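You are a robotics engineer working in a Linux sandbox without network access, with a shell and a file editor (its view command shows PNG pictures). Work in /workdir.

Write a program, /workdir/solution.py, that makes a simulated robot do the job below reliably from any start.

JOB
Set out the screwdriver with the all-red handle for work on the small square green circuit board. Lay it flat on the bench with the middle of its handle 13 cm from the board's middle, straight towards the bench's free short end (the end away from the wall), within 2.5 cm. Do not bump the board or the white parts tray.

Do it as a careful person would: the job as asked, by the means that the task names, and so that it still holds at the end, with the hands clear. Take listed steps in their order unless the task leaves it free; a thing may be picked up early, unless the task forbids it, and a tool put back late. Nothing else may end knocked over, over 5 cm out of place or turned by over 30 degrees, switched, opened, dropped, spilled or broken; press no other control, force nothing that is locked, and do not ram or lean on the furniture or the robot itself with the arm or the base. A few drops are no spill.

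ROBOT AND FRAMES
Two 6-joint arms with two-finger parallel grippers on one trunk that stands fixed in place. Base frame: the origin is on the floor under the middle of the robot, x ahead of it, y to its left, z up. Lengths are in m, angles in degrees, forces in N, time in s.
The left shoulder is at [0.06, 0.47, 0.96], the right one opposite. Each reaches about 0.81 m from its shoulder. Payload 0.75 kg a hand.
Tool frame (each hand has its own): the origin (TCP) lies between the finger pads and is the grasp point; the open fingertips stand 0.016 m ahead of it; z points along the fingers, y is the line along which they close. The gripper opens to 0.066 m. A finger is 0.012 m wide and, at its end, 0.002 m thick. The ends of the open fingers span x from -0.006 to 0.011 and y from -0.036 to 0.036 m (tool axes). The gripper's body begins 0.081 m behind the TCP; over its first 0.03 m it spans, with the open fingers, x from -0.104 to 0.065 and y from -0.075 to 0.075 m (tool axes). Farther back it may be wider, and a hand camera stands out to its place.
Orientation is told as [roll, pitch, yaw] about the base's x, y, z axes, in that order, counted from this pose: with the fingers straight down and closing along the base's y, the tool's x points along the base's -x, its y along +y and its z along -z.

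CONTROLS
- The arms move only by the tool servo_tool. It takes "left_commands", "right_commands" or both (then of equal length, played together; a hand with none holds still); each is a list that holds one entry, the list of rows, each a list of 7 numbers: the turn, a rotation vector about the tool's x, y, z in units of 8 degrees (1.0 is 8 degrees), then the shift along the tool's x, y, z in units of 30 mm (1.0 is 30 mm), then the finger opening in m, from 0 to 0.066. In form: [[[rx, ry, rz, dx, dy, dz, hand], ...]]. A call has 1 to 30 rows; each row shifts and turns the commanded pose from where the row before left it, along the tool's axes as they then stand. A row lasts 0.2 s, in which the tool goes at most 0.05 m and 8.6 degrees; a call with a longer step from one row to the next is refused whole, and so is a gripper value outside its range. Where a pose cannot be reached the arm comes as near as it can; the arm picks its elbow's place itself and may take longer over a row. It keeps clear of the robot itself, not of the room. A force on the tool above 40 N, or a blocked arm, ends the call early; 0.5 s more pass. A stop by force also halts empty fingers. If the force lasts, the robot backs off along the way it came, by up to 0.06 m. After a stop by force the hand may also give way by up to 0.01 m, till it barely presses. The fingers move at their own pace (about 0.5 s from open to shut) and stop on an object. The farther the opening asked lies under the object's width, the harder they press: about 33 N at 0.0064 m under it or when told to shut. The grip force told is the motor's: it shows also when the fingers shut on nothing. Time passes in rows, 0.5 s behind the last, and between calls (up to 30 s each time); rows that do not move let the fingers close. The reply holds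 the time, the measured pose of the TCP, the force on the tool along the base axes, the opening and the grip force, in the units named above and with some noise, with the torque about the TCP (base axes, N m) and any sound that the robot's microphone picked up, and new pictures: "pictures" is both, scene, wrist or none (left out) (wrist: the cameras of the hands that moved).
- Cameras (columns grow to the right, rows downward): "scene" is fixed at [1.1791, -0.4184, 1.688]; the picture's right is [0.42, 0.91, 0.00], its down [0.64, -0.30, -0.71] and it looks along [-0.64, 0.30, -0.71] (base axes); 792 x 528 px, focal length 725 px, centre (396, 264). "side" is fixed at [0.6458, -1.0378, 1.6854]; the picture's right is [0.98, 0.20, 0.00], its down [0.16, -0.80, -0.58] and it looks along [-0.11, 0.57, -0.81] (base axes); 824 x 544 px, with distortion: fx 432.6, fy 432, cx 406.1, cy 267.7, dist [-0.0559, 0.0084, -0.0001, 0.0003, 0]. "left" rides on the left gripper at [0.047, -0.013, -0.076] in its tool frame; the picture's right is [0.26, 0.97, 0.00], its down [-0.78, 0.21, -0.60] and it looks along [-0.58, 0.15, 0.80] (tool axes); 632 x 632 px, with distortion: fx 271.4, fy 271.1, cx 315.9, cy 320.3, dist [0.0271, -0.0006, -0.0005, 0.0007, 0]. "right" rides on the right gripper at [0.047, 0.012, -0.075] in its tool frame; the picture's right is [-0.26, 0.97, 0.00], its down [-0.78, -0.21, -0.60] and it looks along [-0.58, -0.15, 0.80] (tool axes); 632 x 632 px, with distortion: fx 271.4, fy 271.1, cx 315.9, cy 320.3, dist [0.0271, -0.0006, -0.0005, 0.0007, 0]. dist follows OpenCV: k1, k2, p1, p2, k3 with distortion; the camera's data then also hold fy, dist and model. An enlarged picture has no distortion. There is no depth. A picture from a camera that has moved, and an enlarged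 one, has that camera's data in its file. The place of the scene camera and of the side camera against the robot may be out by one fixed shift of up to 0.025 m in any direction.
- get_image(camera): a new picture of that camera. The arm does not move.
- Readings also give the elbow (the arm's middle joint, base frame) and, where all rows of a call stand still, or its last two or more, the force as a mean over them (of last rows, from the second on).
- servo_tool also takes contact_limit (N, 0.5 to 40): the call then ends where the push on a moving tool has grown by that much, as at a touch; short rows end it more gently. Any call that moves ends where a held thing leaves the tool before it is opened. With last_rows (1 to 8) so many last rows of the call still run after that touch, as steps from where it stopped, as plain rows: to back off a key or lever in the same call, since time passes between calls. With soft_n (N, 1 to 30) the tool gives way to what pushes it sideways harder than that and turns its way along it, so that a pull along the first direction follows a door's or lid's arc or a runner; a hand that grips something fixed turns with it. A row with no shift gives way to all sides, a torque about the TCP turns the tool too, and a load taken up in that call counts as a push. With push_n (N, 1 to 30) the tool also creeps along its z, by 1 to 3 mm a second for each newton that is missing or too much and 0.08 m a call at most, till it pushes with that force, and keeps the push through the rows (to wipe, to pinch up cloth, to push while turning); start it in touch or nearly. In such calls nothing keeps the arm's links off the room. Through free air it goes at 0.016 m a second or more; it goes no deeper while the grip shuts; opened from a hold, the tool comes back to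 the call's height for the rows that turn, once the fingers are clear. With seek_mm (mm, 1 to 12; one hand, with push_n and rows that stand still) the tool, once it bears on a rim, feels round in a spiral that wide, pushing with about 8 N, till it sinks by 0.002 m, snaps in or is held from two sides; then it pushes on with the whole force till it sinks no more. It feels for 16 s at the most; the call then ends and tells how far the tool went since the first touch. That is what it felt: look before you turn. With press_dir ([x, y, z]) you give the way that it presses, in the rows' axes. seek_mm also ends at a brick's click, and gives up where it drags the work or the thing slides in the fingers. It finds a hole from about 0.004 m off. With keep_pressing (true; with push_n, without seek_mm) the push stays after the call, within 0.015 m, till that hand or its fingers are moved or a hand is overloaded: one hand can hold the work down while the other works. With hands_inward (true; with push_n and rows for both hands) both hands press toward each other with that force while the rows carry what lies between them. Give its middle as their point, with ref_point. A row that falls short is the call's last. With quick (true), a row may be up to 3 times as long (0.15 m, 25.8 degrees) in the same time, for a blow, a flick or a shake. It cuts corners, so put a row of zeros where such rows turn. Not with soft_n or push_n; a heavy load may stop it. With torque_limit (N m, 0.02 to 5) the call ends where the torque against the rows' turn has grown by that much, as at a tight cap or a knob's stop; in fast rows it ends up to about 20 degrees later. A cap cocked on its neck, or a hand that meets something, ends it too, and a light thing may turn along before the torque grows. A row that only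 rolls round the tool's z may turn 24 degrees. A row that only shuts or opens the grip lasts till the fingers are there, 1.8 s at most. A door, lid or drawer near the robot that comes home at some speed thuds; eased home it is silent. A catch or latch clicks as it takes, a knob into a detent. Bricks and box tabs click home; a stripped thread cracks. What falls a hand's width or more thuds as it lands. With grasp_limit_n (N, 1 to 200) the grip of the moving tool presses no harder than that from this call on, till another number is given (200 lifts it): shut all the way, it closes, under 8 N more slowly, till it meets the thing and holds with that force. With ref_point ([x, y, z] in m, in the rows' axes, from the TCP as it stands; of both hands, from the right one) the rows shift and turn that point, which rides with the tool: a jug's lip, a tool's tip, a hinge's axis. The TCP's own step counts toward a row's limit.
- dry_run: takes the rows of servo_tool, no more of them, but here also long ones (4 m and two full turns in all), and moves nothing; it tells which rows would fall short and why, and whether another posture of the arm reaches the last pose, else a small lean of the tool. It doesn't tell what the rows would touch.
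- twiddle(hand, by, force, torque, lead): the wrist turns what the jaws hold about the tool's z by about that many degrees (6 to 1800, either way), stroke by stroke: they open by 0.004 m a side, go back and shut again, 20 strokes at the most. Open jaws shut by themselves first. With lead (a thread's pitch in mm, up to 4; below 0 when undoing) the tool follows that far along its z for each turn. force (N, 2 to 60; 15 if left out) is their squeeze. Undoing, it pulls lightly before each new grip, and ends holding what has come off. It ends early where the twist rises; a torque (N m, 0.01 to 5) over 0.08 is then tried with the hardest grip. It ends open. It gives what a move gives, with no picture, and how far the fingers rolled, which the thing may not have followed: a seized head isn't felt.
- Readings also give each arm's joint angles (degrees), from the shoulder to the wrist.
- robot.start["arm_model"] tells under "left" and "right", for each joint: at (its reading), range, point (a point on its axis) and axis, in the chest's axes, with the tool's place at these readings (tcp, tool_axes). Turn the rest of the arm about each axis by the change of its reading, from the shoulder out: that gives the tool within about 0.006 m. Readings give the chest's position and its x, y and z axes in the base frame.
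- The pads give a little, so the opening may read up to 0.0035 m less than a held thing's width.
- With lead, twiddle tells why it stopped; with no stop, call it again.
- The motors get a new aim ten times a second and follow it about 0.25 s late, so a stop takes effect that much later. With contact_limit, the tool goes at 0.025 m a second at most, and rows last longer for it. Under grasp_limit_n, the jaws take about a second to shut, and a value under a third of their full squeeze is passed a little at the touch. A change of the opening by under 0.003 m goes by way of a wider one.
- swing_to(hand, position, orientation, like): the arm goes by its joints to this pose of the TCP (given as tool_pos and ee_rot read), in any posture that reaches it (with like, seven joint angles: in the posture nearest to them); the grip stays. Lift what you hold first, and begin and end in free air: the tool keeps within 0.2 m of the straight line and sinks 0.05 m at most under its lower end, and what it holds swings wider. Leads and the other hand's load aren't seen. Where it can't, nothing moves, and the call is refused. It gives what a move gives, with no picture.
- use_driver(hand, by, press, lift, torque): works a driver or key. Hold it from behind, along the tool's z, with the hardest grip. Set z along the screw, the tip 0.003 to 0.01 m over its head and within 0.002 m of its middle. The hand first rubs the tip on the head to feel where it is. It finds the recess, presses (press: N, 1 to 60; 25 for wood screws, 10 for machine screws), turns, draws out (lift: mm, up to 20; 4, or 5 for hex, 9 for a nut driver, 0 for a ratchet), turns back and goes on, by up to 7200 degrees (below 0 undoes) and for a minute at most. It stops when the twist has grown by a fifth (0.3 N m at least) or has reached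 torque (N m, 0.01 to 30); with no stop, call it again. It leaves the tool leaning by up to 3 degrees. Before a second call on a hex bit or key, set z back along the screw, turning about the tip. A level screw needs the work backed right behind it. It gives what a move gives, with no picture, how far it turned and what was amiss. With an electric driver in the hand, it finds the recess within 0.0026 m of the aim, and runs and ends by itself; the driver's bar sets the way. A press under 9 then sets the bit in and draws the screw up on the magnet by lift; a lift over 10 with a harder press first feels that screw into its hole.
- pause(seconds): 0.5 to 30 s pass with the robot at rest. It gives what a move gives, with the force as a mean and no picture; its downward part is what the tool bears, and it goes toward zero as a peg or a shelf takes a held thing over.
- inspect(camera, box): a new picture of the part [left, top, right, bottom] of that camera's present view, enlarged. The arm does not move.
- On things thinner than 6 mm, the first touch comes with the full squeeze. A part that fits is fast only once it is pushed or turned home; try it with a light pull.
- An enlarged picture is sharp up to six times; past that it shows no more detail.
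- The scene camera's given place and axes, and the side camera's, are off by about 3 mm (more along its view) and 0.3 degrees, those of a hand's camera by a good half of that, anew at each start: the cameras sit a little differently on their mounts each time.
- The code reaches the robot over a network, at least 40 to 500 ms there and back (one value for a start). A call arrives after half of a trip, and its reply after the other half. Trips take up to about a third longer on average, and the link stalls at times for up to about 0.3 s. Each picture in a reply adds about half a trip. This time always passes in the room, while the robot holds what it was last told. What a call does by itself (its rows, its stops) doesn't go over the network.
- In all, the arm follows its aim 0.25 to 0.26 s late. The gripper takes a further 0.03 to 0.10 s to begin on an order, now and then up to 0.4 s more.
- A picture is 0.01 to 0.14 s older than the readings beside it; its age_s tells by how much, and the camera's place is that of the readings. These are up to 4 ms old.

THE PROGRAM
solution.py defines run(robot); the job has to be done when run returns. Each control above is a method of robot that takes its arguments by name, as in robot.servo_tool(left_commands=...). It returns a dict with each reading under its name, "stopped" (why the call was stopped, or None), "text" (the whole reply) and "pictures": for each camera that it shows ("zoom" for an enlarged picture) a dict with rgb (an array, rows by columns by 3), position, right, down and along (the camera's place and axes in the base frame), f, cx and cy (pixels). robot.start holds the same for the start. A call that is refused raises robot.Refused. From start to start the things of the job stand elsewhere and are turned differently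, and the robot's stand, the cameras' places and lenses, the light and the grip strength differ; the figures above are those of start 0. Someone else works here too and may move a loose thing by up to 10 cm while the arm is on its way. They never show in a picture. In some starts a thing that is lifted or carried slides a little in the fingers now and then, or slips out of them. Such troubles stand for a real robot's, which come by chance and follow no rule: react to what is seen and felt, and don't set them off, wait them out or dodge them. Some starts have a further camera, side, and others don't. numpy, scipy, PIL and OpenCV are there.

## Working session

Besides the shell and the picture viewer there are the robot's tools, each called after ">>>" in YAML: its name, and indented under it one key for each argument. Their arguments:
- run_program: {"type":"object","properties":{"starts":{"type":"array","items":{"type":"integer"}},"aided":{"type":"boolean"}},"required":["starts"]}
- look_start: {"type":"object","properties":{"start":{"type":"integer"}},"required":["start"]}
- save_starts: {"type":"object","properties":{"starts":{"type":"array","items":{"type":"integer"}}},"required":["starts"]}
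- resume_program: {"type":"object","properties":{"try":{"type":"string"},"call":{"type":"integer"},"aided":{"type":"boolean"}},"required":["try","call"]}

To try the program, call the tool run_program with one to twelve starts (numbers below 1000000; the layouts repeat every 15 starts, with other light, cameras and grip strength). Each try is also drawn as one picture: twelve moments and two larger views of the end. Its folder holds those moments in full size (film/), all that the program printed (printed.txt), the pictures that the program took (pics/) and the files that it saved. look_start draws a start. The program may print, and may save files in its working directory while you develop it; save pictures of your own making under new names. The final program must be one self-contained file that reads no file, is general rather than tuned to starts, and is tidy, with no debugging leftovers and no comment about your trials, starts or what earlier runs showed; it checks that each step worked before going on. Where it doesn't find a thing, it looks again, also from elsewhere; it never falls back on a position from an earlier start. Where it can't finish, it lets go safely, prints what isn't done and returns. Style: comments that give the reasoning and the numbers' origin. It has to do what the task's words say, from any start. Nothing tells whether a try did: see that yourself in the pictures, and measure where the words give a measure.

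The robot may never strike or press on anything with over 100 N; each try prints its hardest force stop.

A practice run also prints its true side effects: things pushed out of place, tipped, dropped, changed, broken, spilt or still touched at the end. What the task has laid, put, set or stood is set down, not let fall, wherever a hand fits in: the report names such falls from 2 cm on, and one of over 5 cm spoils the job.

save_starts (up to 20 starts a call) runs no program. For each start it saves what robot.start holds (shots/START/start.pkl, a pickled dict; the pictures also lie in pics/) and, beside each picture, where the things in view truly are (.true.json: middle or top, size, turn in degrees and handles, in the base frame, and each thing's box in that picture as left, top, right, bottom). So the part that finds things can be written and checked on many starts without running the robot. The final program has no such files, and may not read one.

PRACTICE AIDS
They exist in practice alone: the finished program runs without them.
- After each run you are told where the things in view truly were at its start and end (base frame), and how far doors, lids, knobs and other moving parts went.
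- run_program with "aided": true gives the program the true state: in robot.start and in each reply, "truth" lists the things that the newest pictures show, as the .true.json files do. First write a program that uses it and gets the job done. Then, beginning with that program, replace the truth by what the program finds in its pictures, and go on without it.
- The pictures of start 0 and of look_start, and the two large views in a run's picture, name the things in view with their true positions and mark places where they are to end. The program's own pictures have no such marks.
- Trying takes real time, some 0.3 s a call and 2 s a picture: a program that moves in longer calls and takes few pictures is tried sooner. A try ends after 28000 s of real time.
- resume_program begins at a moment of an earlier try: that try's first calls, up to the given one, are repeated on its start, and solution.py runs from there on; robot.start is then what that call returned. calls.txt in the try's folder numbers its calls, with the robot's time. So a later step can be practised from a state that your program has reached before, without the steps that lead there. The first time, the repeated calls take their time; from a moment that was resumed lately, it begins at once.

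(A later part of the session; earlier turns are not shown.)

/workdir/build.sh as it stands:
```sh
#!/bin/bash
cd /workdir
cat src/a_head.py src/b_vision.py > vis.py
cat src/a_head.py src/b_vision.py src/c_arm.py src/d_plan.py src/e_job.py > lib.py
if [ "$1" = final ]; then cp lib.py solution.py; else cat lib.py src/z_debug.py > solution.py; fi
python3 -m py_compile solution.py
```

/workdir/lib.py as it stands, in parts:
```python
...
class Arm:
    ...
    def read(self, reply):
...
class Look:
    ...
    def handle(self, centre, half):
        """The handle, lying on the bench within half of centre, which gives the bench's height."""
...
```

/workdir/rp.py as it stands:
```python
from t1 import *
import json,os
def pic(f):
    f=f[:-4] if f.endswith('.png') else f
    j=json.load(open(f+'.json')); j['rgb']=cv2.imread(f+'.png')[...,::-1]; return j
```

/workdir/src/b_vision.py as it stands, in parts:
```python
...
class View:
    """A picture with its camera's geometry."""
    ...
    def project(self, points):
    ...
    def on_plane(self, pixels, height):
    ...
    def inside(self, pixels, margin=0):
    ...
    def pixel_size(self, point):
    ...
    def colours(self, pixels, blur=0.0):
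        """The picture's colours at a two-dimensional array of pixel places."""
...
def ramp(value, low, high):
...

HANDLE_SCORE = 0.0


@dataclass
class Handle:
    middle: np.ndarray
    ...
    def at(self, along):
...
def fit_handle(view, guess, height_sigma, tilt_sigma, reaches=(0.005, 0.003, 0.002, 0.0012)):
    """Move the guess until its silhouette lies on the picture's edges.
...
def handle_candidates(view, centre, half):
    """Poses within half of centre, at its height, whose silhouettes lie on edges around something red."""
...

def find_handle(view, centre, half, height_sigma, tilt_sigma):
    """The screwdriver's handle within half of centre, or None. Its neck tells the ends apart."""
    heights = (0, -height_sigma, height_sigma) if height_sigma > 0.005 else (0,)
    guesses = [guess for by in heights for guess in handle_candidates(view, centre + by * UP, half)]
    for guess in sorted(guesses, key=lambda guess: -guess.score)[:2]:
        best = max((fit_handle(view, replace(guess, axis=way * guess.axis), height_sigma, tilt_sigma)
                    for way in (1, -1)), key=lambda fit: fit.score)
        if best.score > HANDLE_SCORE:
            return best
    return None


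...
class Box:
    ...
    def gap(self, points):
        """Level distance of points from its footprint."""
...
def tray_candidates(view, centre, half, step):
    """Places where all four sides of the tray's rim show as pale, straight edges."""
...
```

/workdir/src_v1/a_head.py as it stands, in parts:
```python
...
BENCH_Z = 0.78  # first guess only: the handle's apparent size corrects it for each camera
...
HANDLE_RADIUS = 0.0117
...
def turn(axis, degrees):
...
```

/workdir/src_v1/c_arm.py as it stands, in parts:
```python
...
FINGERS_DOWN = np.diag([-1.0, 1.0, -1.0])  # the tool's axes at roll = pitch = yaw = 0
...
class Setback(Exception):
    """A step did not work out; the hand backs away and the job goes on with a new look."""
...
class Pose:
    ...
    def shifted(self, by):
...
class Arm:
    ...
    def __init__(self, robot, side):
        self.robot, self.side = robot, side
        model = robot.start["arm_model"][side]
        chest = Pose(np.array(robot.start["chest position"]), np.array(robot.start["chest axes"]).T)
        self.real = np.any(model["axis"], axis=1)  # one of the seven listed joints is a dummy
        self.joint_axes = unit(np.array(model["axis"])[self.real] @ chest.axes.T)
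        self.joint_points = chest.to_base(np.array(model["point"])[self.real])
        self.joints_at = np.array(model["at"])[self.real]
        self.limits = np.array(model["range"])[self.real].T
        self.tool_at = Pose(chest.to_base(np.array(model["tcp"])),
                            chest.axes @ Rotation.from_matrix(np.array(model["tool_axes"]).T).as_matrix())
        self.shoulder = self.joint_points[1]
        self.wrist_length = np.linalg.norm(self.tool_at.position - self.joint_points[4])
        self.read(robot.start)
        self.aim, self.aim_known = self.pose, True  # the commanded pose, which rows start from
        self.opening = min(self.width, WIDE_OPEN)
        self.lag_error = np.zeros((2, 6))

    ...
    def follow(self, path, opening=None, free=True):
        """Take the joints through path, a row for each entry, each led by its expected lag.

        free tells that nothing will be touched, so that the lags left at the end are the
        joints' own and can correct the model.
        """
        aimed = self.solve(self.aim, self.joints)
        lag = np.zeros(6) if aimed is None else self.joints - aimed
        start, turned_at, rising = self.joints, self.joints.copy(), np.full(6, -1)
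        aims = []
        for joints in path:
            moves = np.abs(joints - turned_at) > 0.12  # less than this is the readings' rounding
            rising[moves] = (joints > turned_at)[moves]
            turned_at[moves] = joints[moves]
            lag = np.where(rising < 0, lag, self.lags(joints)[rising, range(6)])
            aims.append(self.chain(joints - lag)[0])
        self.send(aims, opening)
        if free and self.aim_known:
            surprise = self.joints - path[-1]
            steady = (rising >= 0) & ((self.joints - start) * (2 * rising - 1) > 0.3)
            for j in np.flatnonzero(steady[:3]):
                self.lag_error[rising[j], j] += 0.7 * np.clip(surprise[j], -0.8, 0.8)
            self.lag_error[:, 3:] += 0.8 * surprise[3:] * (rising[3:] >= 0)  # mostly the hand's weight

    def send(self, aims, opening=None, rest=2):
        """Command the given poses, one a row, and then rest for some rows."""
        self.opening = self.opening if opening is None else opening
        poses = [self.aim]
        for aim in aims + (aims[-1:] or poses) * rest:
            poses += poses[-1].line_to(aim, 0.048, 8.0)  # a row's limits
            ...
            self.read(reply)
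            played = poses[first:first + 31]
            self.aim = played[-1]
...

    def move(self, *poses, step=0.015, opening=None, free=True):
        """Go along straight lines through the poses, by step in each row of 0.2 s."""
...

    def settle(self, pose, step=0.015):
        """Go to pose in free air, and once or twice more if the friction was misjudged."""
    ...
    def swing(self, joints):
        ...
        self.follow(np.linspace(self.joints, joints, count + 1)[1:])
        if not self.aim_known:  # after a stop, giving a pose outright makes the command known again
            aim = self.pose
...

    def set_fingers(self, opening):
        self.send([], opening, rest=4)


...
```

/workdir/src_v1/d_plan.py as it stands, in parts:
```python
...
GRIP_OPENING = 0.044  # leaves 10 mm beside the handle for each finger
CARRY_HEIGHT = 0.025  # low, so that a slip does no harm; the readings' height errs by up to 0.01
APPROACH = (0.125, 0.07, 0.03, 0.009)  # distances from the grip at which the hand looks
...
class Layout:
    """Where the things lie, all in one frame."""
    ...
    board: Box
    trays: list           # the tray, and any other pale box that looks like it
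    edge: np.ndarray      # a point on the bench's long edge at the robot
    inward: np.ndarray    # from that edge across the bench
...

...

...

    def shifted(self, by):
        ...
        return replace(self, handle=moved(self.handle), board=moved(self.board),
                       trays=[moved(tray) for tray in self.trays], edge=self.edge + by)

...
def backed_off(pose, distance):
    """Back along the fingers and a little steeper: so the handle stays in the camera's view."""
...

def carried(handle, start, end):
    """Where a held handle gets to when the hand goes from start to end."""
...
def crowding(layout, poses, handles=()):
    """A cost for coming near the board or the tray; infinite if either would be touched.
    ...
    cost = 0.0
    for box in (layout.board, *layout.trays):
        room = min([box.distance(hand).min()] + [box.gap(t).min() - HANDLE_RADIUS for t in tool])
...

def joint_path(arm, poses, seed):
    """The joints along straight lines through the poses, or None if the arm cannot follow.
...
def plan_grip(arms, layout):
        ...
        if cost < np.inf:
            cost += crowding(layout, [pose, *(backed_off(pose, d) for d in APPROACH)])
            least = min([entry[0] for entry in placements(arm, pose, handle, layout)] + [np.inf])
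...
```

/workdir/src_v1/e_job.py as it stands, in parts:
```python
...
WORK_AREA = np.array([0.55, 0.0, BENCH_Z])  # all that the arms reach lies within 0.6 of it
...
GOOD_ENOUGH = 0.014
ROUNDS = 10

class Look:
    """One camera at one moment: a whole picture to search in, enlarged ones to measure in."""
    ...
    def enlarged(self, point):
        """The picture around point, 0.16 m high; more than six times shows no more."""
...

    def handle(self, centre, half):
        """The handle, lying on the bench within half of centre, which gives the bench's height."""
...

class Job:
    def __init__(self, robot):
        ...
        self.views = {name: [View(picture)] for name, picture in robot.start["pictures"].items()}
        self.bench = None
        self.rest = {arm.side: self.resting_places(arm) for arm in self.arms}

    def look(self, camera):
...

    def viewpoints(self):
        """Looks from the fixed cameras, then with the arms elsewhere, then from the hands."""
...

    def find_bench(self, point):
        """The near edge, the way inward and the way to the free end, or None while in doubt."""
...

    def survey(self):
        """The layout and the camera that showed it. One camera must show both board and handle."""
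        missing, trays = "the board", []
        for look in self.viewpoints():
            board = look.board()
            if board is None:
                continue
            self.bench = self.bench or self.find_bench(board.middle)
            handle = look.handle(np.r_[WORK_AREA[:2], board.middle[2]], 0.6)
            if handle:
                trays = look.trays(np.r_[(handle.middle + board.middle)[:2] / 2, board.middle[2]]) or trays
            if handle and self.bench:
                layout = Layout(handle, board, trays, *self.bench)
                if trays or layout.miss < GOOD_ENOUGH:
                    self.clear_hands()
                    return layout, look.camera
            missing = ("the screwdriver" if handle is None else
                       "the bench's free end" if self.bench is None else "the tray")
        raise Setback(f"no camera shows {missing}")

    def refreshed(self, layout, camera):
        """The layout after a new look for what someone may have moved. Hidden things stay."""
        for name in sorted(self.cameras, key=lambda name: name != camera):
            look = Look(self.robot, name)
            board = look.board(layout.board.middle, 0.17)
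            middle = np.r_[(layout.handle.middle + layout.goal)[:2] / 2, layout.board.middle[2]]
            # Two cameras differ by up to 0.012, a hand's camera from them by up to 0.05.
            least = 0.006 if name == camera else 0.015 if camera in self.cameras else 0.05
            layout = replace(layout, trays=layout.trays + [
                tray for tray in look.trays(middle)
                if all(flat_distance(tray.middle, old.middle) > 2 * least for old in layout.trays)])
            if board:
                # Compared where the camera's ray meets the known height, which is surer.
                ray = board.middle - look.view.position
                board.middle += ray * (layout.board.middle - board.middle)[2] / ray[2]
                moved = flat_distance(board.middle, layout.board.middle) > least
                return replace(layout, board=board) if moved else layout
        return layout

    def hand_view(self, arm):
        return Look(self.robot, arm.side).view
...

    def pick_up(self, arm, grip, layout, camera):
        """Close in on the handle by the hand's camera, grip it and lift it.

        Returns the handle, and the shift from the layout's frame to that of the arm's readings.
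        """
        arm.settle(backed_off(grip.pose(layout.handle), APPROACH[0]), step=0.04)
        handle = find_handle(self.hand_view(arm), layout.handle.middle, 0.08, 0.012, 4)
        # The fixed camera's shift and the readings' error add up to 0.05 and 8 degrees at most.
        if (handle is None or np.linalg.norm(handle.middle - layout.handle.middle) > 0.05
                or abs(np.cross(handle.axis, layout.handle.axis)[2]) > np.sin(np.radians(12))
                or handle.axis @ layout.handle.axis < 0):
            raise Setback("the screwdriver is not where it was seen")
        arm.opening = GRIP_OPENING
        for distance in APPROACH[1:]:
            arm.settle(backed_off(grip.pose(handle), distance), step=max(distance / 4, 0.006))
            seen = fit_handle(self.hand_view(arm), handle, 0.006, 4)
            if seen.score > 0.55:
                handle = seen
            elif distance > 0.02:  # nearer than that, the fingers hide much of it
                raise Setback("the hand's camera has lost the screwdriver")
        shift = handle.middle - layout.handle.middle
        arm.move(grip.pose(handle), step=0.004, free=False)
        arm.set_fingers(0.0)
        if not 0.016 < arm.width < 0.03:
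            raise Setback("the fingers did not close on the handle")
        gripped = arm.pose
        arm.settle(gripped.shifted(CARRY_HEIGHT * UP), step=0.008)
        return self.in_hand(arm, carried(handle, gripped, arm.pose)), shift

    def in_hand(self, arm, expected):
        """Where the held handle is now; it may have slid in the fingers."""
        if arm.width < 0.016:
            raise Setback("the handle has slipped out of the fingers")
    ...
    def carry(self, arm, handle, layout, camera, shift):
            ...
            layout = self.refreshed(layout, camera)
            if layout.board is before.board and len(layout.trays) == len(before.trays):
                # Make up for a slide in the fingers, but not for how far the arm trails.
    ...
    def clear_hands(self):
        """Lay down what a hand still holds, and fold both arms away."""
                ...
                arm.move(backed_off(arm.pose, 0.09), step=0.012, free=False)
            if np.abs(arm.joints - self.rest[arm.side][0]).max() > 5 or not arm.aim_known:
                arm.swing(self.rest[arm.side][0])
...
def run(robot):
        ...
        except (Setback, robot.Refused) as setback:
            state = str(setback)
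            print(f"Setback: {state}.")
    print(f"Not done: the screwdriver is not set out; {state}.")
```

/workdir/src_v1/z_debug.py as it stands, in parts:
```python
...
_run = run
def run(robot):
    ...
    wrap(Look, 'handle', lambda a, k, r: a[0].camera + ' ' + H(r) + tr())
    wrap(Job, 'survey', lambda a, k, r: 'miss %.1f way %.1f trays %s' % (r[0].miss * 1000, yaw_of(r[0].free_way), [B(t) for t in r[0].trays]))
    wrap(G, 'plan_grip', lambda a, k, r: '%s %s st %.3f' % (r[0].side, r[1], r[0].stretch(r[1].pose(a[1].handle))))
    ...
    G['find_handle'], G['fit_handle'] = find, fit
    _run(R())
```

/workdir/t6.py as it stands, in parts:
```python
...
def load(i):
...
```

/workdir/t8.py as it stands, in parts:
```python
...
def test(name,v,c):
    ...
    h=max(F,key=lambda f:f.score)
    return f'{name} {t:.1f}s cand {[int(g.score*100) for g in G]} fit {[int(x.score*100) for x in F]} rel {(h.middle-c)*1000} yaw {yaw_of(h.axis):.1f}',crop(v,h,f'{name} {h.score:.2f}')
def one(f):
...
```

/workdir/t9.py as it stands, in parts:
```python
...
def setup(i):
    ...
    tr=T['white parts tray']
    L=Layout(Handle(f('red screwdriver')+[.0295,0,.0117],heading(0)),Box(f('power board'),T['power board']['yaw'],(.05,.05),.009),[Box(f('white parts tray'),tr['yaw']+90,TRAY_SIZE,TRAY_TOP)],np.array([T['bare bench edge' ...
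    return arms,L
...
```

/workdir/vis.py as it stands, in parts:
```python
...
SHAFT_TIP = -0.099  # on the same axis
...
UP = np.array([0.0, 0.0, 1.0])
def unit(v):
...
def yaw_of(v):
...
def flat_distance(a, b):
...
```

View /workdir/pics/m1.png

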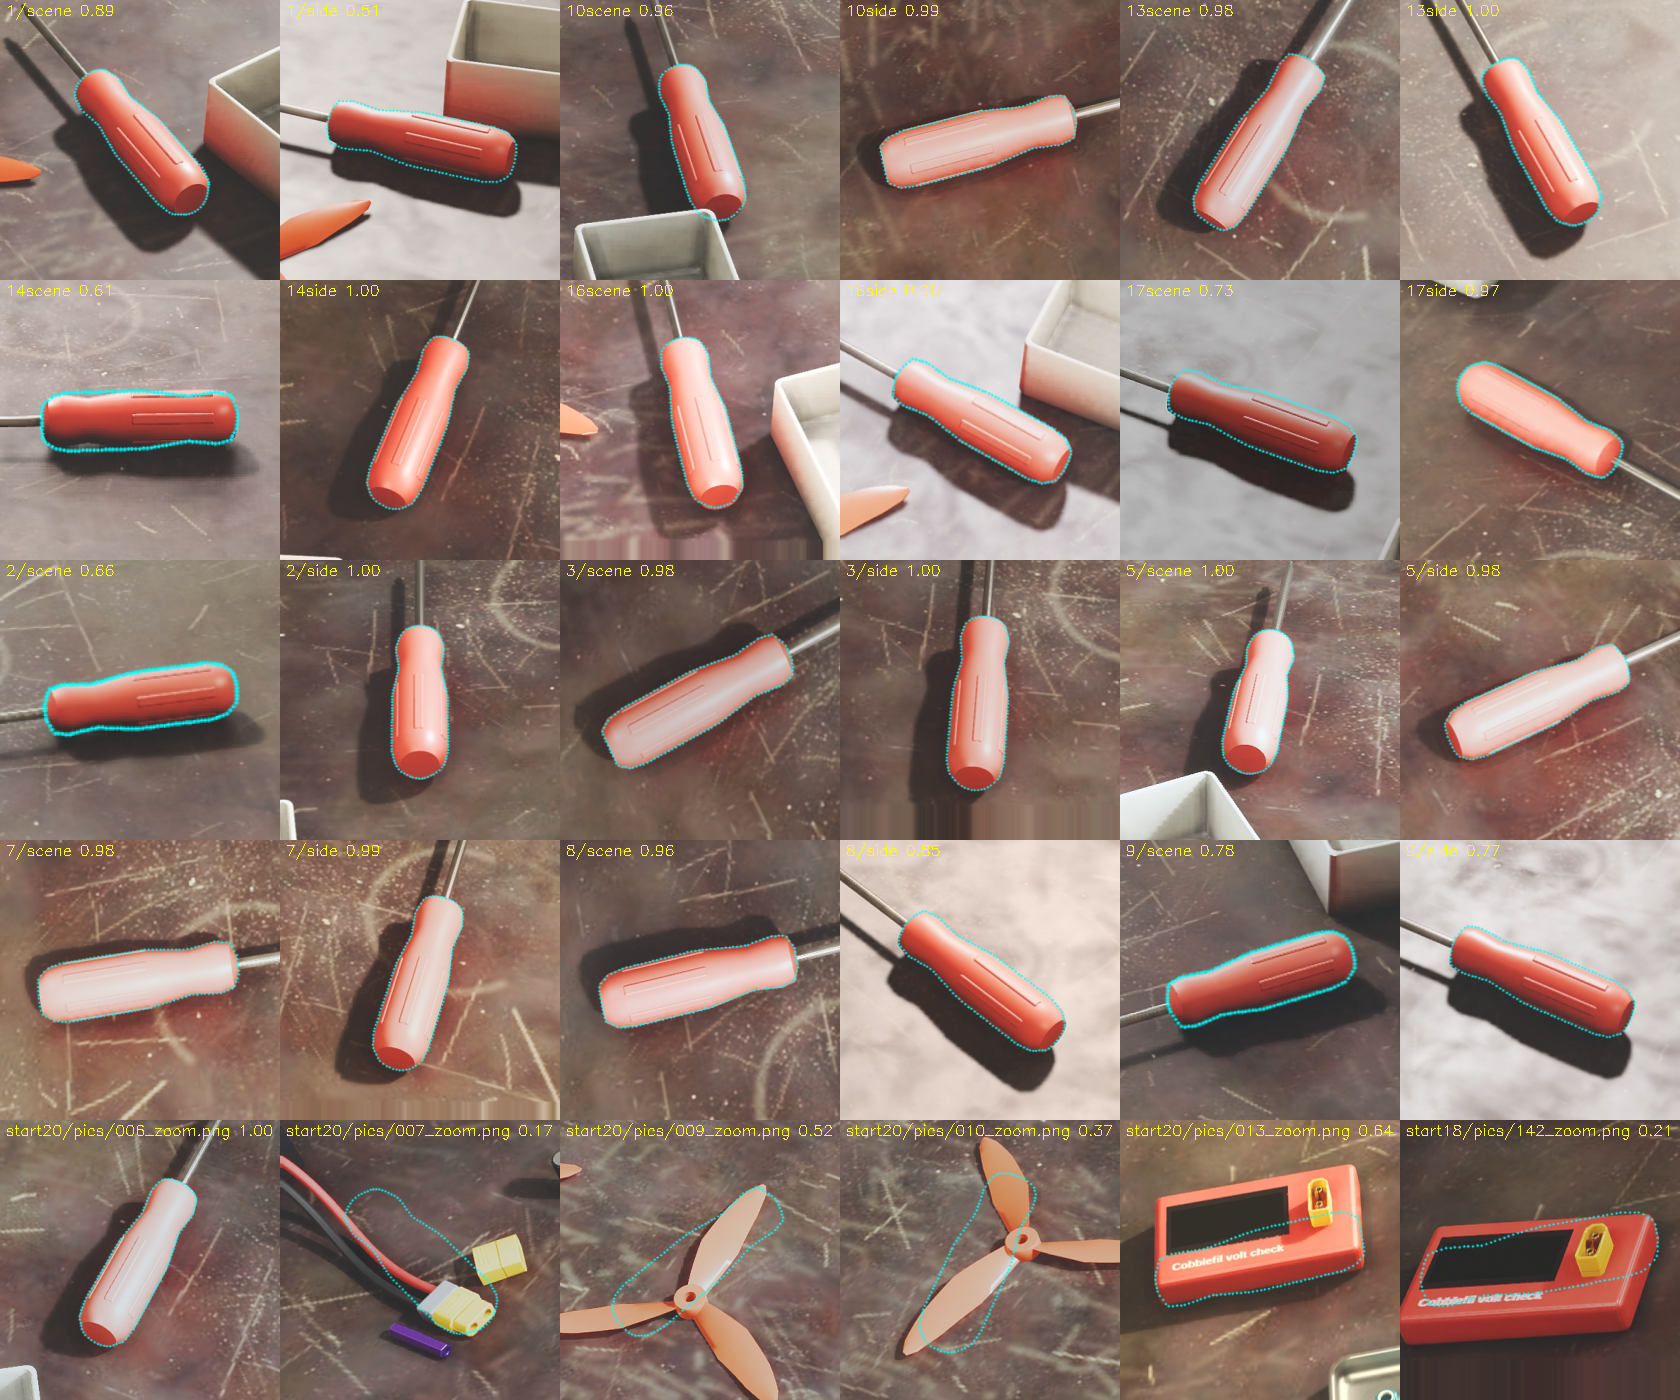

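```bash
cd /workdir && python3 - <<'EOF'
s=open('src/b_vision.py').read()
old=s[s.index("def find_handle"):s.index("@dataclass\nclass Box")]
new='''def shaft_shows(view, handle):
    """How surely a thin rod comes out of the collar, 0 to 1.

    Across a rod the brightness varies alike all along it; the bench's scratches do not.
    """
    along = np.linspace(-0.046, SHAFT_TIP + 0.012, 20)
    across = np.outer(np.linspace(-0.004, 0.004, 17),
                      unit(np.cross(handle.axis, handle.middle - view.position)))
    alike = 0.0
    for slant in np.radians(np.arange(-3, 3.1, 1)):  # the handle's own direction errs that much
        line = handle.at(along) + np.outer(slant * along, unit(across[-1]))
        pixels = view.project(line[:, None] + across)
        grey = view.colours(pixels).mean(-1)[view.inside(pixels).all(1)]
        if len(grey) >= 10:
            grey -= grey.mean(1, keepdims=True)
            alike = max(alike, grey.mean(0).var() / (grey.var() + 25))  # 25: the pictures' grain
    return ramp(alike, 0.4, 0.65)


def find_handle(view, centre, half, height_sigma, tilt_sigma):
    """The screwdriver's handle within half of centre, or None.

    Its fit scores 0.5 against the light and 0.9 or more otherwise. Other red things, and the
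    handle taken the wrong way round, reach 0.7, but have no shaft.
    """
    def merit(handle):
        return handle.score + 0.35 * shaft_shows(view, handle)

    heights = (0, -height_sigma, height_sigma) if height_sigma > 0.005 else (0,)
    guesses = [guess for by in heights for guess in handle_candidates(view, centre + by * UP, half)]
    for guess in sorted(guesses, key=lambda guess: -guess.score)[:len(heights)]:
        best = max((fit_handle(view, replace(guess, axis=way * guess.axis), height_sigma, tilt_sigma)
                    for way in (1, -1)), key=merit)
        if merit(best) > 0.8:
            return best
    return None


'''
s=s.replace(old,new).replace("HANDLE_SCORE = 0.0\n\n\n","")
open('src/b_vision.py','w').write(s)
t=open('t8.py').read()
t=t.replace("rel {(h.middle-c)*1000} yaw {yaw_of(h.axis):.1f}","shaft {[int(shaft_shows(v,x)*100) for x in F]}")
open('t8.py','w').write(t)
EOF
./build.sh; sed -i 's/return ramp(alike, 0.4, 0.65)/return alike/' vis.py; python3 t8.py | cut -c1-120; ./build.sh
cat > t7.py <<'EOF'
from t6 import *
from itertools import product
def one(i):
    s,T=load(i); c=np.array(T['red screwdriver']['centre'])+[.0295,0,0]; o=[]
    for cam in('scene','side'):
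        v=View(s['pictures'][cam]); t=time.time(); H=[]
        for x,y in product((.4,.7),(-.45,-.15,.15,.45)):
            H+=handle_candidates(v,np.array([x,y,.792]),.16)
        H.sort(key=lambda h:-h.score); k=[j for j,h in enumerate(H) if flat_distance(h.middle,c)<.05]
        o.append((i,cam,k[0] if k else -1,H[k[0]].score if k else 0,max([h.score for j,h in enumerate(H) if j not in k],default=0),time.time()-t))
    return o
A=[x for o in Pool(2).map(one,range(60)) for x in o]
for x in A:
    if x[2]!=0: print(x)
print(np.percentile([x[3:] for x in A],[0,10,50,90,100],axis=0).T*100)
EOF
python3 t7.py
```

```text
1/scene 0.9s cand [100, 84, 64, 57] fit [88, 69] shaft [89, 69]
1/side 0.9s cand [87, 73, 46, 46] fit [51, 43] shaft [97, 9]
10scene 1.1s cand [100, 71, 69, 36] fit [95, 63] shaft [86, 69]
10side 1.4s cand [100, 58, 57, 47] fit [99, 57] shaft [98, 52]
13scene 1.4s cand [100, 66, 55] fit [97, 63] shaft [90, 18]
13side 1.2s cand [100, 63, 56] fit [100, 58] shaft [96, 8]
14scene 1.1s cand [98, 46, 46, 35] fit [52, 61] shaft [94, 14]
14side 1.2s cand [100, 63, 57, 30] fit [100, 60] shaft [90, 22]
16scene 1.4s cand [100, 72, 70, 62] fit [99, 64] shaft [90, 0]
16side 1.3s cand [97, 80, 58, 57] fit [96, 39] shaft [96, 93]
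17scene 1.2s cand [85, 52, 42, 35] fit [72, 43] shaft [90, 4]
17side 1.5s cand [100, 64, 57, 37] fit [97, 61] shaft [94, 9]
2/scene 1.2s cand [100, 55, 54] fit [65, 56] shaft [94, 5]
2/side 1.2s cand [100, 67, 64] fit [100, 66] shaft [76, 5]
3/scene 1.1s cand [100, 65, 58, 30] fit [97, 55] shaft [96, 1]
3/side 1.3s cand [100, 69, 56] fit [99, 64] shaft [89, 0]
5/scene 1.0s cand [100, 70, 67] fit [100, 67] shaft [69, 2]
5/side 1.4s cand [100, 64, 54, 42] fit [98, 58] shaft [94, 9]
7/scene 1.0s cand [100, 67, 57, 49] fit [97, 58] shaft [95, 9]
7/side 0.8s cand [100, 71, 54, 38] fit [99, 67] shaft [85, 0]
8/scene 0.8s cand [100, 66, 58] fit [96, 56] shaft [96, 3]
8/side 0.8s cand [96, 62, 50, 45] fit [84, 65] shaft [96, 18]
9/scene 0.9s cand [100, 59, 54, 32] fit [78, 61] shaft [92, 18]
9/side 0.9s cand [98, 65, 56] fit [77, 53] shaft [97, 35]
start20/pics/006_zoom.png 1.0s cand [100, 62, 61] fit [99, 61] shaft [92, 27]
start20/pics/007_zoom.png 0.7s cand [70] fit [10, 16] shaft [6, 72]
start20/pics/009_zoom.png 1.0s cand [65, 49, 39] fit [52, 39] shaft [7, 4]
start20/pics/010_zoom.png 1.1s cand [67, 38, 34] fit [34, 37] shaft [9, 8]
start20/pics/013_zoom.png 0.9s cand [94, 63, 54, 52] fit [48, 63] shaft [5, 13]
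start18/pics/142_zoom.png 0.8s cand [81, 60, 52, 51] fit [17, 21] shaft [26, 0]
(6, 'side', 4, np.float64(0.743949294090271), np.float64(0.9059883952140808), 2.5601484775543213)
(14, 'scene', 1, np.float64(0.8796793222427368), np.float64(0.8903251886367798), 1.9564566612243652)
(19, 'side', 3, np.float64(0.6436072587966919), np.float64(0.6797949075698853), 2.087787389755249)
(44, 'side', 1, np.float64(0.8538128733634949), np.float64(0.8573703765869141), 2.1576755046844482)
(50, 'side', 4, np.float64(0.5223654595951075), np.float64(0.9043866991996765), 2.861555576324463)
(58, 'side', 5, np.float64(0.6232444047927856), np.float64(0.8152458071708679), 2.7616121768951416)
[[ 52.2  88.6 100.  100.  100. ]
 [ 65.   72.9  84.   92.   98. ]
 [189.1 201.5 224.5 281.5 304.5]]
```

```bash
cd /workdir && cat > t7.py <<'EOF'
from t6 import *
def one(i):
    s,T=load(i); c=np.array(T['red screwdriver']['centre'])+[.0295,0,0]; b=np.array(T['power board']['centre']); tr=np.array(T['white parts tray']['centre']); o=[]
    for cam in('scene','side'):
        v=View(s['pictures'][cam]); t=time.time()
        R=tray_candidates(v,(c+b)/2*[1,1,0]+[0,0,.78],.36,.002)
        k=[j for j,h in enumerate(R) if flat_distance(h.middle,tr)<.05]; F=[h for j,h in enumerate(R) if j not in k]
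        o.append((i,cam,R[k[0]].score if k else 0,F[0].score if F else 0,F[0].middle[:2]-[0,T['bare bench edge']['top'][1]] if F else None,time.time()-t))
    return o
A=[x for o in Pool(2).map(one,range(60)) for x in o]
np.set_printoptions(precision=2)
for x in A:
    if x[2]<.9 or x[3]>.82: print(x[0],x[1],'%.2f %.2f'%x[2:4],x[4])
print(np.percentile([(x[2],x[3],x[5]) for x in A],[0,10,50,90,100],axis=0).T)
EOF
python3 t7.py
```

```text
4 side 1.00 0.92 [0.72 0.27]
17 side 0.69 0.71 [0.92 0.09]
26 scene 1.00 0.85 [0.73 0.32]
27 scene 0.99 0.87 [0.73 0.38]
34 side 1.00 0.92 [0.69 0.22]
43 side 0.98 0.85 [0.62 0.42]
53 scene 1.00 0.84 [0.65 0.39]
55 side 0.96 0.87 [ 0.89 -0.1 ]
[[0.69 0.98 1.   1.   1.  ]
 [0.52 0.62 0.71 0.78 0.92]
 [1.91 2.06 2.46 2.72 2.95]]
```

```bash
cd /workdir && python3 - <<'EOF'
s=open('src/c_arm.py').read()
s=s.replace("self.aim, self.aim_known = self.pose, True  # the commanded pose, which rows start from","self.aim = self.pose  # the commanded pose, which rows start from")
old=s[s.index("        if free and self.aim_known:"):s.index("    def send(")]
new='''        if free:
            surprise = np.clip(self.joints - path[-1], -1, 1)
            for j in np.flatnonzero(rising[:3] >= 0):
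                self.lag_error[rising[j], j] += 0.7 * surprise[j]
            self.lag_error[:, 3:] += 0.8 * surprise[3:] * (rising[3:] >= 0)  # mostly the hand's weight

'''
s=s.replace(old,new)
s=s.replace("start, turned_at, rising = self.joints, self.joints.copy(), np.full(6, -1)","turned_at, rising = self.joints.copy(), np.full(6, -1)")
old=s[s.index("            played = poses[first:first + 31]"):s.index("    def move(")]
new='''            self.aim = poses[first:first + 31][-1]
            if reply["stopped"]:
                self.aim = self.pose  # a stop makes the measured pose the commanded one
                raise Setback(reply["stopped"])

'''
s=s.replace(old,new)
old=s[s.index("        if not self.aim_known:  # after"):s.index("    def set_fingers")]
s=s.replace(old,"\n")
open('src/c_arm.py','w').write(s)

s=open('src/d_plan.py').read()
s=s.replace("    trays: list           # the tray, and any other pale box that looks like it\n","    tray: Box\n")
s=s.replace("""                       trays=[moved(tray) for tray in self.trays], edge=self.edge + by)""","""                       tray=moved(self.tray), edge=self.edge + by)""")
old=s[s.index("    for box in (layout.board, *layout.trays):"):s.index("def joint_path")]
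new='''    for box in (layout.board, layout.tray):
        # The screwdriver may lie close to one of them to begin with, so it is granted 5 mm.
        room = min([box.distance(hand).min()] + [box.gap(t).min() - HANDLE_RADIUS + 0.005 for t in tool])
        cost += (max(0.04 - room, 0) / 0.02) ** 2 if room > 0.003 else np.inf
    return cost


'''
s=s.replace(old,new)
s=s.replace('''def carried(handle''','''def approach(pose):
    return [*(backed_off(pose, distance) for distance in APPROACH), pose]


def carried(handle''')
s=s.replace("crowding(layout, [pose, *(backed_off(pose, d) for d in APPROACH)])","crowding(layout, approach(pose))")
open('src/d_plan.py','w').write(s)

s=open('src/e_job.py').read()
old=s[s.index("    def handle(self, centre, half):"):s.index("class Job:")]
new='''    def handle(self, height):
        """The handle, lying anywhere within reach on a bench of that height."""
        # A silhouette holds only while the slant of the view does: for a third of the distance.
        tile = 0.3 if self.view.position[2] - height > 0.6 else 0.15
        guesses = []
        for x, y in product(np.arange(tile / 2 - 0.3, 0.3, tile), np.arange(tile / 2 - 0.6, 0.6, tile)):
            centre = np.array([WORK_AREA[0] + x, y, height + HANDLE_RADIUS])
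            if self.view.inside(self.view.project(centre), -tile / self.view.pixel_size(centre)):
                guesses += handle_candidates(self.view, centre, tile / 2 + 0.004)
        for guess in sorted(guesses, key=lambda guess: -guess.score)[:7]:
            handle = find_handle(self.enlarged(guess.middle), guess.middle, 0.04, 0.001, 0.3)
            if handle:
                return handle
        return None

    def trays(self, centre, half):
        return tray_candidates(self.view, centre, half, 0.002)


'''
s=s.replace(old,new)
s=s.replace('''        self.bench = None
''','''        self.bench = None
        self.doubts = 0  # setbacks since the last good grip; each moves the survey to another viewpoint
''')
old=s[s.index("    def viewpoints(self):"):s.index("    def find_bench")]
new='''    def look_past_arms(self, camera):
        """A look with the arms in their next best resting places."""
        for places in self.rest.values():
            places.append(places.pop(0))
        self.clear_hands()
        return self.look(camera)

    def look_from_hand(self, arm, aside, yaw):
        """Leaning by 20 degrees, a hand's camera has the work area in the half above its fingers."""
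        self.clear_hands()
        sign = np.sign(arm.shoulder[1])
        arm.move(Pose(np.array([0.38, sign * aside, BENCH_Z + 0.25]),
                      turn(UP, sign * yaw) @ turn((0, 1, 0), -20) @ FINGERS_DOWN), step=0.04)
        return self.look(arm.side)

    def looks(self):
        """Looks from the fixed cameras, again with the arms elsewhere, and from the hands."""
        ways = [partial(look, camera) for look in (self.look, self.look_past_arms)
                for camera in self.cameras]
        ways += [partial(self.look_from_hand, arm, *place)
                 for place in ((0.1, 0), (0.14, -25), (0.05, -15)) for arm in self.arms]
        for k in range(len(ways)):
            yield ways[(k + self.doubts) % len(ways)]()
            self.clear_hands()

'''
s=s.replace(old,new)
old=s[s.index("    def survey(self):"):s.index("    def hand_view")]
new='''    def survey(self):
        """The layout and the camera that showed it. One camera must show both board and handle."""
        missing, tray = "the board", None
        for look in self.looks():
            board = look.board()
            if board is None:
                continue
            self.bench = self.bench or self.find_bench(board.middle)
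            handle = look.handle(board.middle[2])
            if handle:
                # Parts of other pale things score up to 0.85.
                between = np.r_[(handle.middle + board.middle)[:2] / 2, board.middle[2]]
                tray = next((box for box in look.trays(between, 0.4) if box.score > 0.85), tray)
            if handle and self.bench:
                layout = Layout(handle, board, tray, *self.bench)
                if tray or layout.miss < GOOD_ENOUGH:
                    self.clear_hands()
                    return layout, look.camera
            missing = ("the screwdriver" if handle is None else
                       "the bench's free end" if self.bench is None else "the tray")
        raise Setback(f"no camera shows {missing}")

    def refreshed(self, layout, camera):
        """The layout itself, or a new one if a new look shows the board or the tray moved."""
        for name in sorted(self.cameras, key=lambda name: name != camera):
            look = Look(self.robot, name)
            # Two fixed cameras differ by up to 0.012, a hand's camera from them by up to 0.05.
            least = 0.008 if name == camera else 0.016 if camera in self.cameras else 0.055
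            trays = look.trays(layout.tray.middle, 0.18)
            stays = any(flat_distance(box.middle, layout.tray.middle) < least for box in trays[:2])
            if trays and trays[0].score > 0.92 and not stays:
                layout = replace(layout, tray=trays[0])
            board = look.board(layout.board.middle, 0.18)
            if board:
                # The height is known already; that is surer than the board's apparent size.
                board.middle = look.view.on_plane(look.view.project(board.middle), layout.board.middle[2])
                moved = flat_distance(board.middle, layout.board.middle) > least
                return replace(layout, board=board) if moved else layout
        return layout

'''
s=s.replace(old,new)
old=s[s.index("    def pick_up(self"):s.index("    def in_hand")]
new='''    def pick_up(self, arm, grip, layout, camera):
        """Close in on the handle by the hand's camera, grip it and lift it.

        Returns the handle, and the shift from the layout's frame to that of the arm's readings.
        """
        expected = replace(layout.handle, middle=np.r_[layout.handle.middle[:2], BENCH_Z + HANDLE_RADIUS])
        arm.settle(approach(grip.pose(expected))[0], step=0.04)
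        layout = self.refreshed(layout, camera)
        if crowding(layout, approach(grip.pose(layout.handle))) == np.inf:
            raise Setback("something has been put in the hand's way")
        handle = find_handle(self.hand_view(arm), expected.middle, 0.06, 0.012, 4)
        # The fixed camera's shift and the readings' error add up to 0.045 and 8 degrees at most.
        if (handle is None or flat_distance(handle.middle, expected.middle) > 0.045
                or handle.axis @ expected.axis < np.cos(np.radians(14))):
            raise Setback("the screwdriver is not where it was seen")
        arm.opening = GRIP_OPENING
        for distance in APPROACH[1:]:
            arm.settle(backed_off(grip.pose(handle), distance), step=max(distance / 4, 0.006))
            handle = fit_handle(self.hand_view(arm), handle, 0.006, 4)
            if handle.score < 0.5:
                raise Setback("the hand's camera has lost the screwdriver")
        shift = handle.middle - layout.handle.middle
        arm.move(grip.pose(handle), step=0.004, free=False)
        arm.set_fingers(0.0)
        if not 0.016 < arm.width < 0.03:
            raise Setback("the fingers did not close on the handle")
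        self.doubts = -1  # whatever goes wrong from here on is no fault of the viewpoint
        gripped = arm.pose
        arm.settle(gripped.shifted(CARRY_HEIGHT * UP), step=0.008)
        return self.in_hand(arm, carried(handle, gripped, arm.pose)), shift

'''
s=s.replace(old,new)
s=s.replace("if layout.board is before.board and len(layout.trays) == len(before.trays):","if layout is before:")
s=s.replace(" > 5 or not arm.aim_known:"," > 5:")
s=s.replace("ways[(k + self.doubts) % len(ways)]","ways[(k + max(self.doubts, 0)) % len(ways)]")
s=s.replace("""            state = str(setback)
""","""            job.doubts += 1
            state = str(setback)
""")
s=s.replace("ROUNDS = 10","ROUNDS = 15")
open('src/e_job.py','w').write(s)
s=open('src/a_head.py').read()
s=s.replace("from itertools import product","from functools import partial\nfrom itertools import product")
open('src/a_head.py','w').write(s)
s=open('src/z_debug.py').read()
s=s.replace("'miss %.1f way %.1f trays %s' % (r[0].miss * 1000, yaw_of(r[0].free_way), [B(t) for t in r[0].trays])","'miss %.1f way %.1f tray %s' % (r[0].miss * 1000, yaw_of(r[0].free_way), B(r[0].tray))")
s=s.replace("    _run(R())","""    import io, contextlib
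    log = io.StringIO()
    try:
        with contextlib.redirect_stdout(log): _run(R())
    finally:
        open('log.txt', 'w').write(log.getvalue())
        for line in log.getvalue().splitlines():
            if line.startswith(('Setback', 'Done', 'Not')) or 'MOVED' in line: print(line[:110])""")
open('src/z_debug.py','w').write(s)
EOF
sed -i "s/\[Box(f('white parts tray'),tr\['yaw'\]+90,TRAY_SIZE,TRAY_TOP)\]/Box(f('white parts tray'),tr['yaw']+90,TRAY_SIZE,TRAY_TOP)/" t9.py; ./build.sh; python3 t9.py | sed -n 3p
cat > t7.py <<'EOF'
from rp import *
for f in ['runs/008_start18/pics/009_left','runs/008_start18/pics/068_left']+[sorted(glob.glob(f'runs/{r}/pics/*_{s}.png'))[1] for r,s in(('008_start19','left'),('007_start0','left'),('007_start2','left'),('007_start5','right'))]:
    v=View(pic(f)); c={'18':(.61,.11),'19':(.59,.11),'t0':(.61,.08),'t2':(.667,.11),'t5':(.58,-.03)}[f.split('/')[1][-2:]]
    t=time.time(); h=find_handle(v,np.array([*c,.792]),.06,.012,4); print(f,h and (h.score,h.middle*1000,yaw_of(h.axis),shaft_shows(v,h)),time.time()-t)
for r in(0,2,5):
    for tag,p,pose,tr,fit in pickle.load(open(f'runs/007_start{r}/log.pkl','rb')):
        if fit is None: continue
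        h=fit_handle(View(p),Handle(*fit),.006,4); print(tag,int(h.score*100),(h.middle-fit[0])*1000,end='; ')
    print()
EOF
python3 t7.py
```

```text
1 [ 0.672 -0.146] [ 0.385 -0.048] right Grip(way=1, pitch=44, roll=8, along=-0.012) st 0.552 0.539 crowd 3.0 carry 1.5 2 yaw -40 miss 0.00 1.6s
runs/008_start18/pics/009_left (np.float64(0.96866283654857), array([617.6, 109.1, 791.8]), np.float64(1.978894494823377), np.float32(1.0)) 2.1829633712768555
runs/008_start18/pics/068_left (np.float64(0.9147117253424539), array([578.9,  94.3, 792.3]), np.float64(-8.448039549116716), np.float32(1.0)) 2.079638719558716
runs/008_start19/pics/010_left.png (np.float64(0.8765652487502921), array([595.8, 110.5, 784.2]), np.float64(3.4305749964729997), np.float64(0.0)) 1.8235321044921875
runs/007_start0/pics/004_left.png (np.float64(0.8961735208649828), array([623.8,  79. , 801. ]), np.float64(-4.047037475247901), np.float32(1.0)) 1.3787896633148193
runs/007_start2/pics/004_left.png (np.float64(0.9095953855839193), array([669.9, 108.2, 792.7]), np.float64(1.188491007874017), np.float32(1.0)) 1.0377421379089355
runs/007_start5/pics/004_right.png (np.float64(0.9763309081395467), array([573.9, -22.9, 787.8]), np.float64(-0.2976648877990217), np.float64(0.0)) 0.9678480625152588
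hover 89 [0.1 0.1 0.1]; mid 95 [ 0.3  0.  -0.1]; near 93 [ 0.3  0.  -0.3]; low 83 [-0.4 -0.   0.2]; down 82 [-0.5 -0.   0.2]; shut 71 [-0.4 -0.2  0.3]; lift 81 [-0.6 -0.2  0.3]; carry 77 [-1.2 -0.3  1. ]; put 73 [-1.4 -0.1  1. ]; put 76 [-0.4  0.   0.4]; put 74 [-0.7 -0.   0.5]; put 70 [-1.3 -0.1  1.1]; put 70 [-0.6  0.2  0.6]; put 70 [-0.9  0.4  0.8]; open 91 [ 0.  -0.1 -0. ]; up 0 [0. 0. 0.]; 
hover 90 [-0.2 -0.1  0.2]; mid 91 [-0.1 -0.   0.2]; near 93 [ 0.3  0.  -0.2]; low 86 [ 0.  -0.  -0.1]; down 84 [-0.3 -0.1  0.1]; shut 79 [-0.8 -0.7  0.3]; lift 83 [-0.4 -0.6  0.2]; carry 81 [-0.5 -0.1  0.3]; put 82 [-0.5 -0.1  0.4]; put 79 [-1.1 -0.   0.8]; put 78 [-0.6  0.1  0.4]; put 79 [-1.1 -0.1  0.8]; put 78 [-1.2  0.   0.8]; put 78 [-0.5 -0.1  0.5]; open 90 [ 0.2  0.  -0.2]; up 64 [ 0.5 -0.6 -0.9]; 
hover 97 [-0.4  0.   0.5]; mid 97 [ 1.  -0.2 -0.8]; near 93 [0.1 0.  0.1]; low 68 [-0.1 -0.1 -0. ]; down 56 [-5.  -0.1  1. ]; shut 67 [-8.1  2.1  1.7]; lift 78 [-0.3  0.4 -0.4]; carry 81 [0.6 0.5 1.6]; put 79 [-0.2 -0.1  0.2]; put 79 [-0.  -0.1  2.7]; put 75 [-0.  -0.1  3.2]; put 79 [-0.1 -0.2  0.1]; put 73 [ 0.1 -0.2 -0.1]; put 71 [ 0.  -0.3 -0.1]; open 72 [-0.9  0.3 -0.1]; up 60 [ 0.6 -0.3 -0.7]; 
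```

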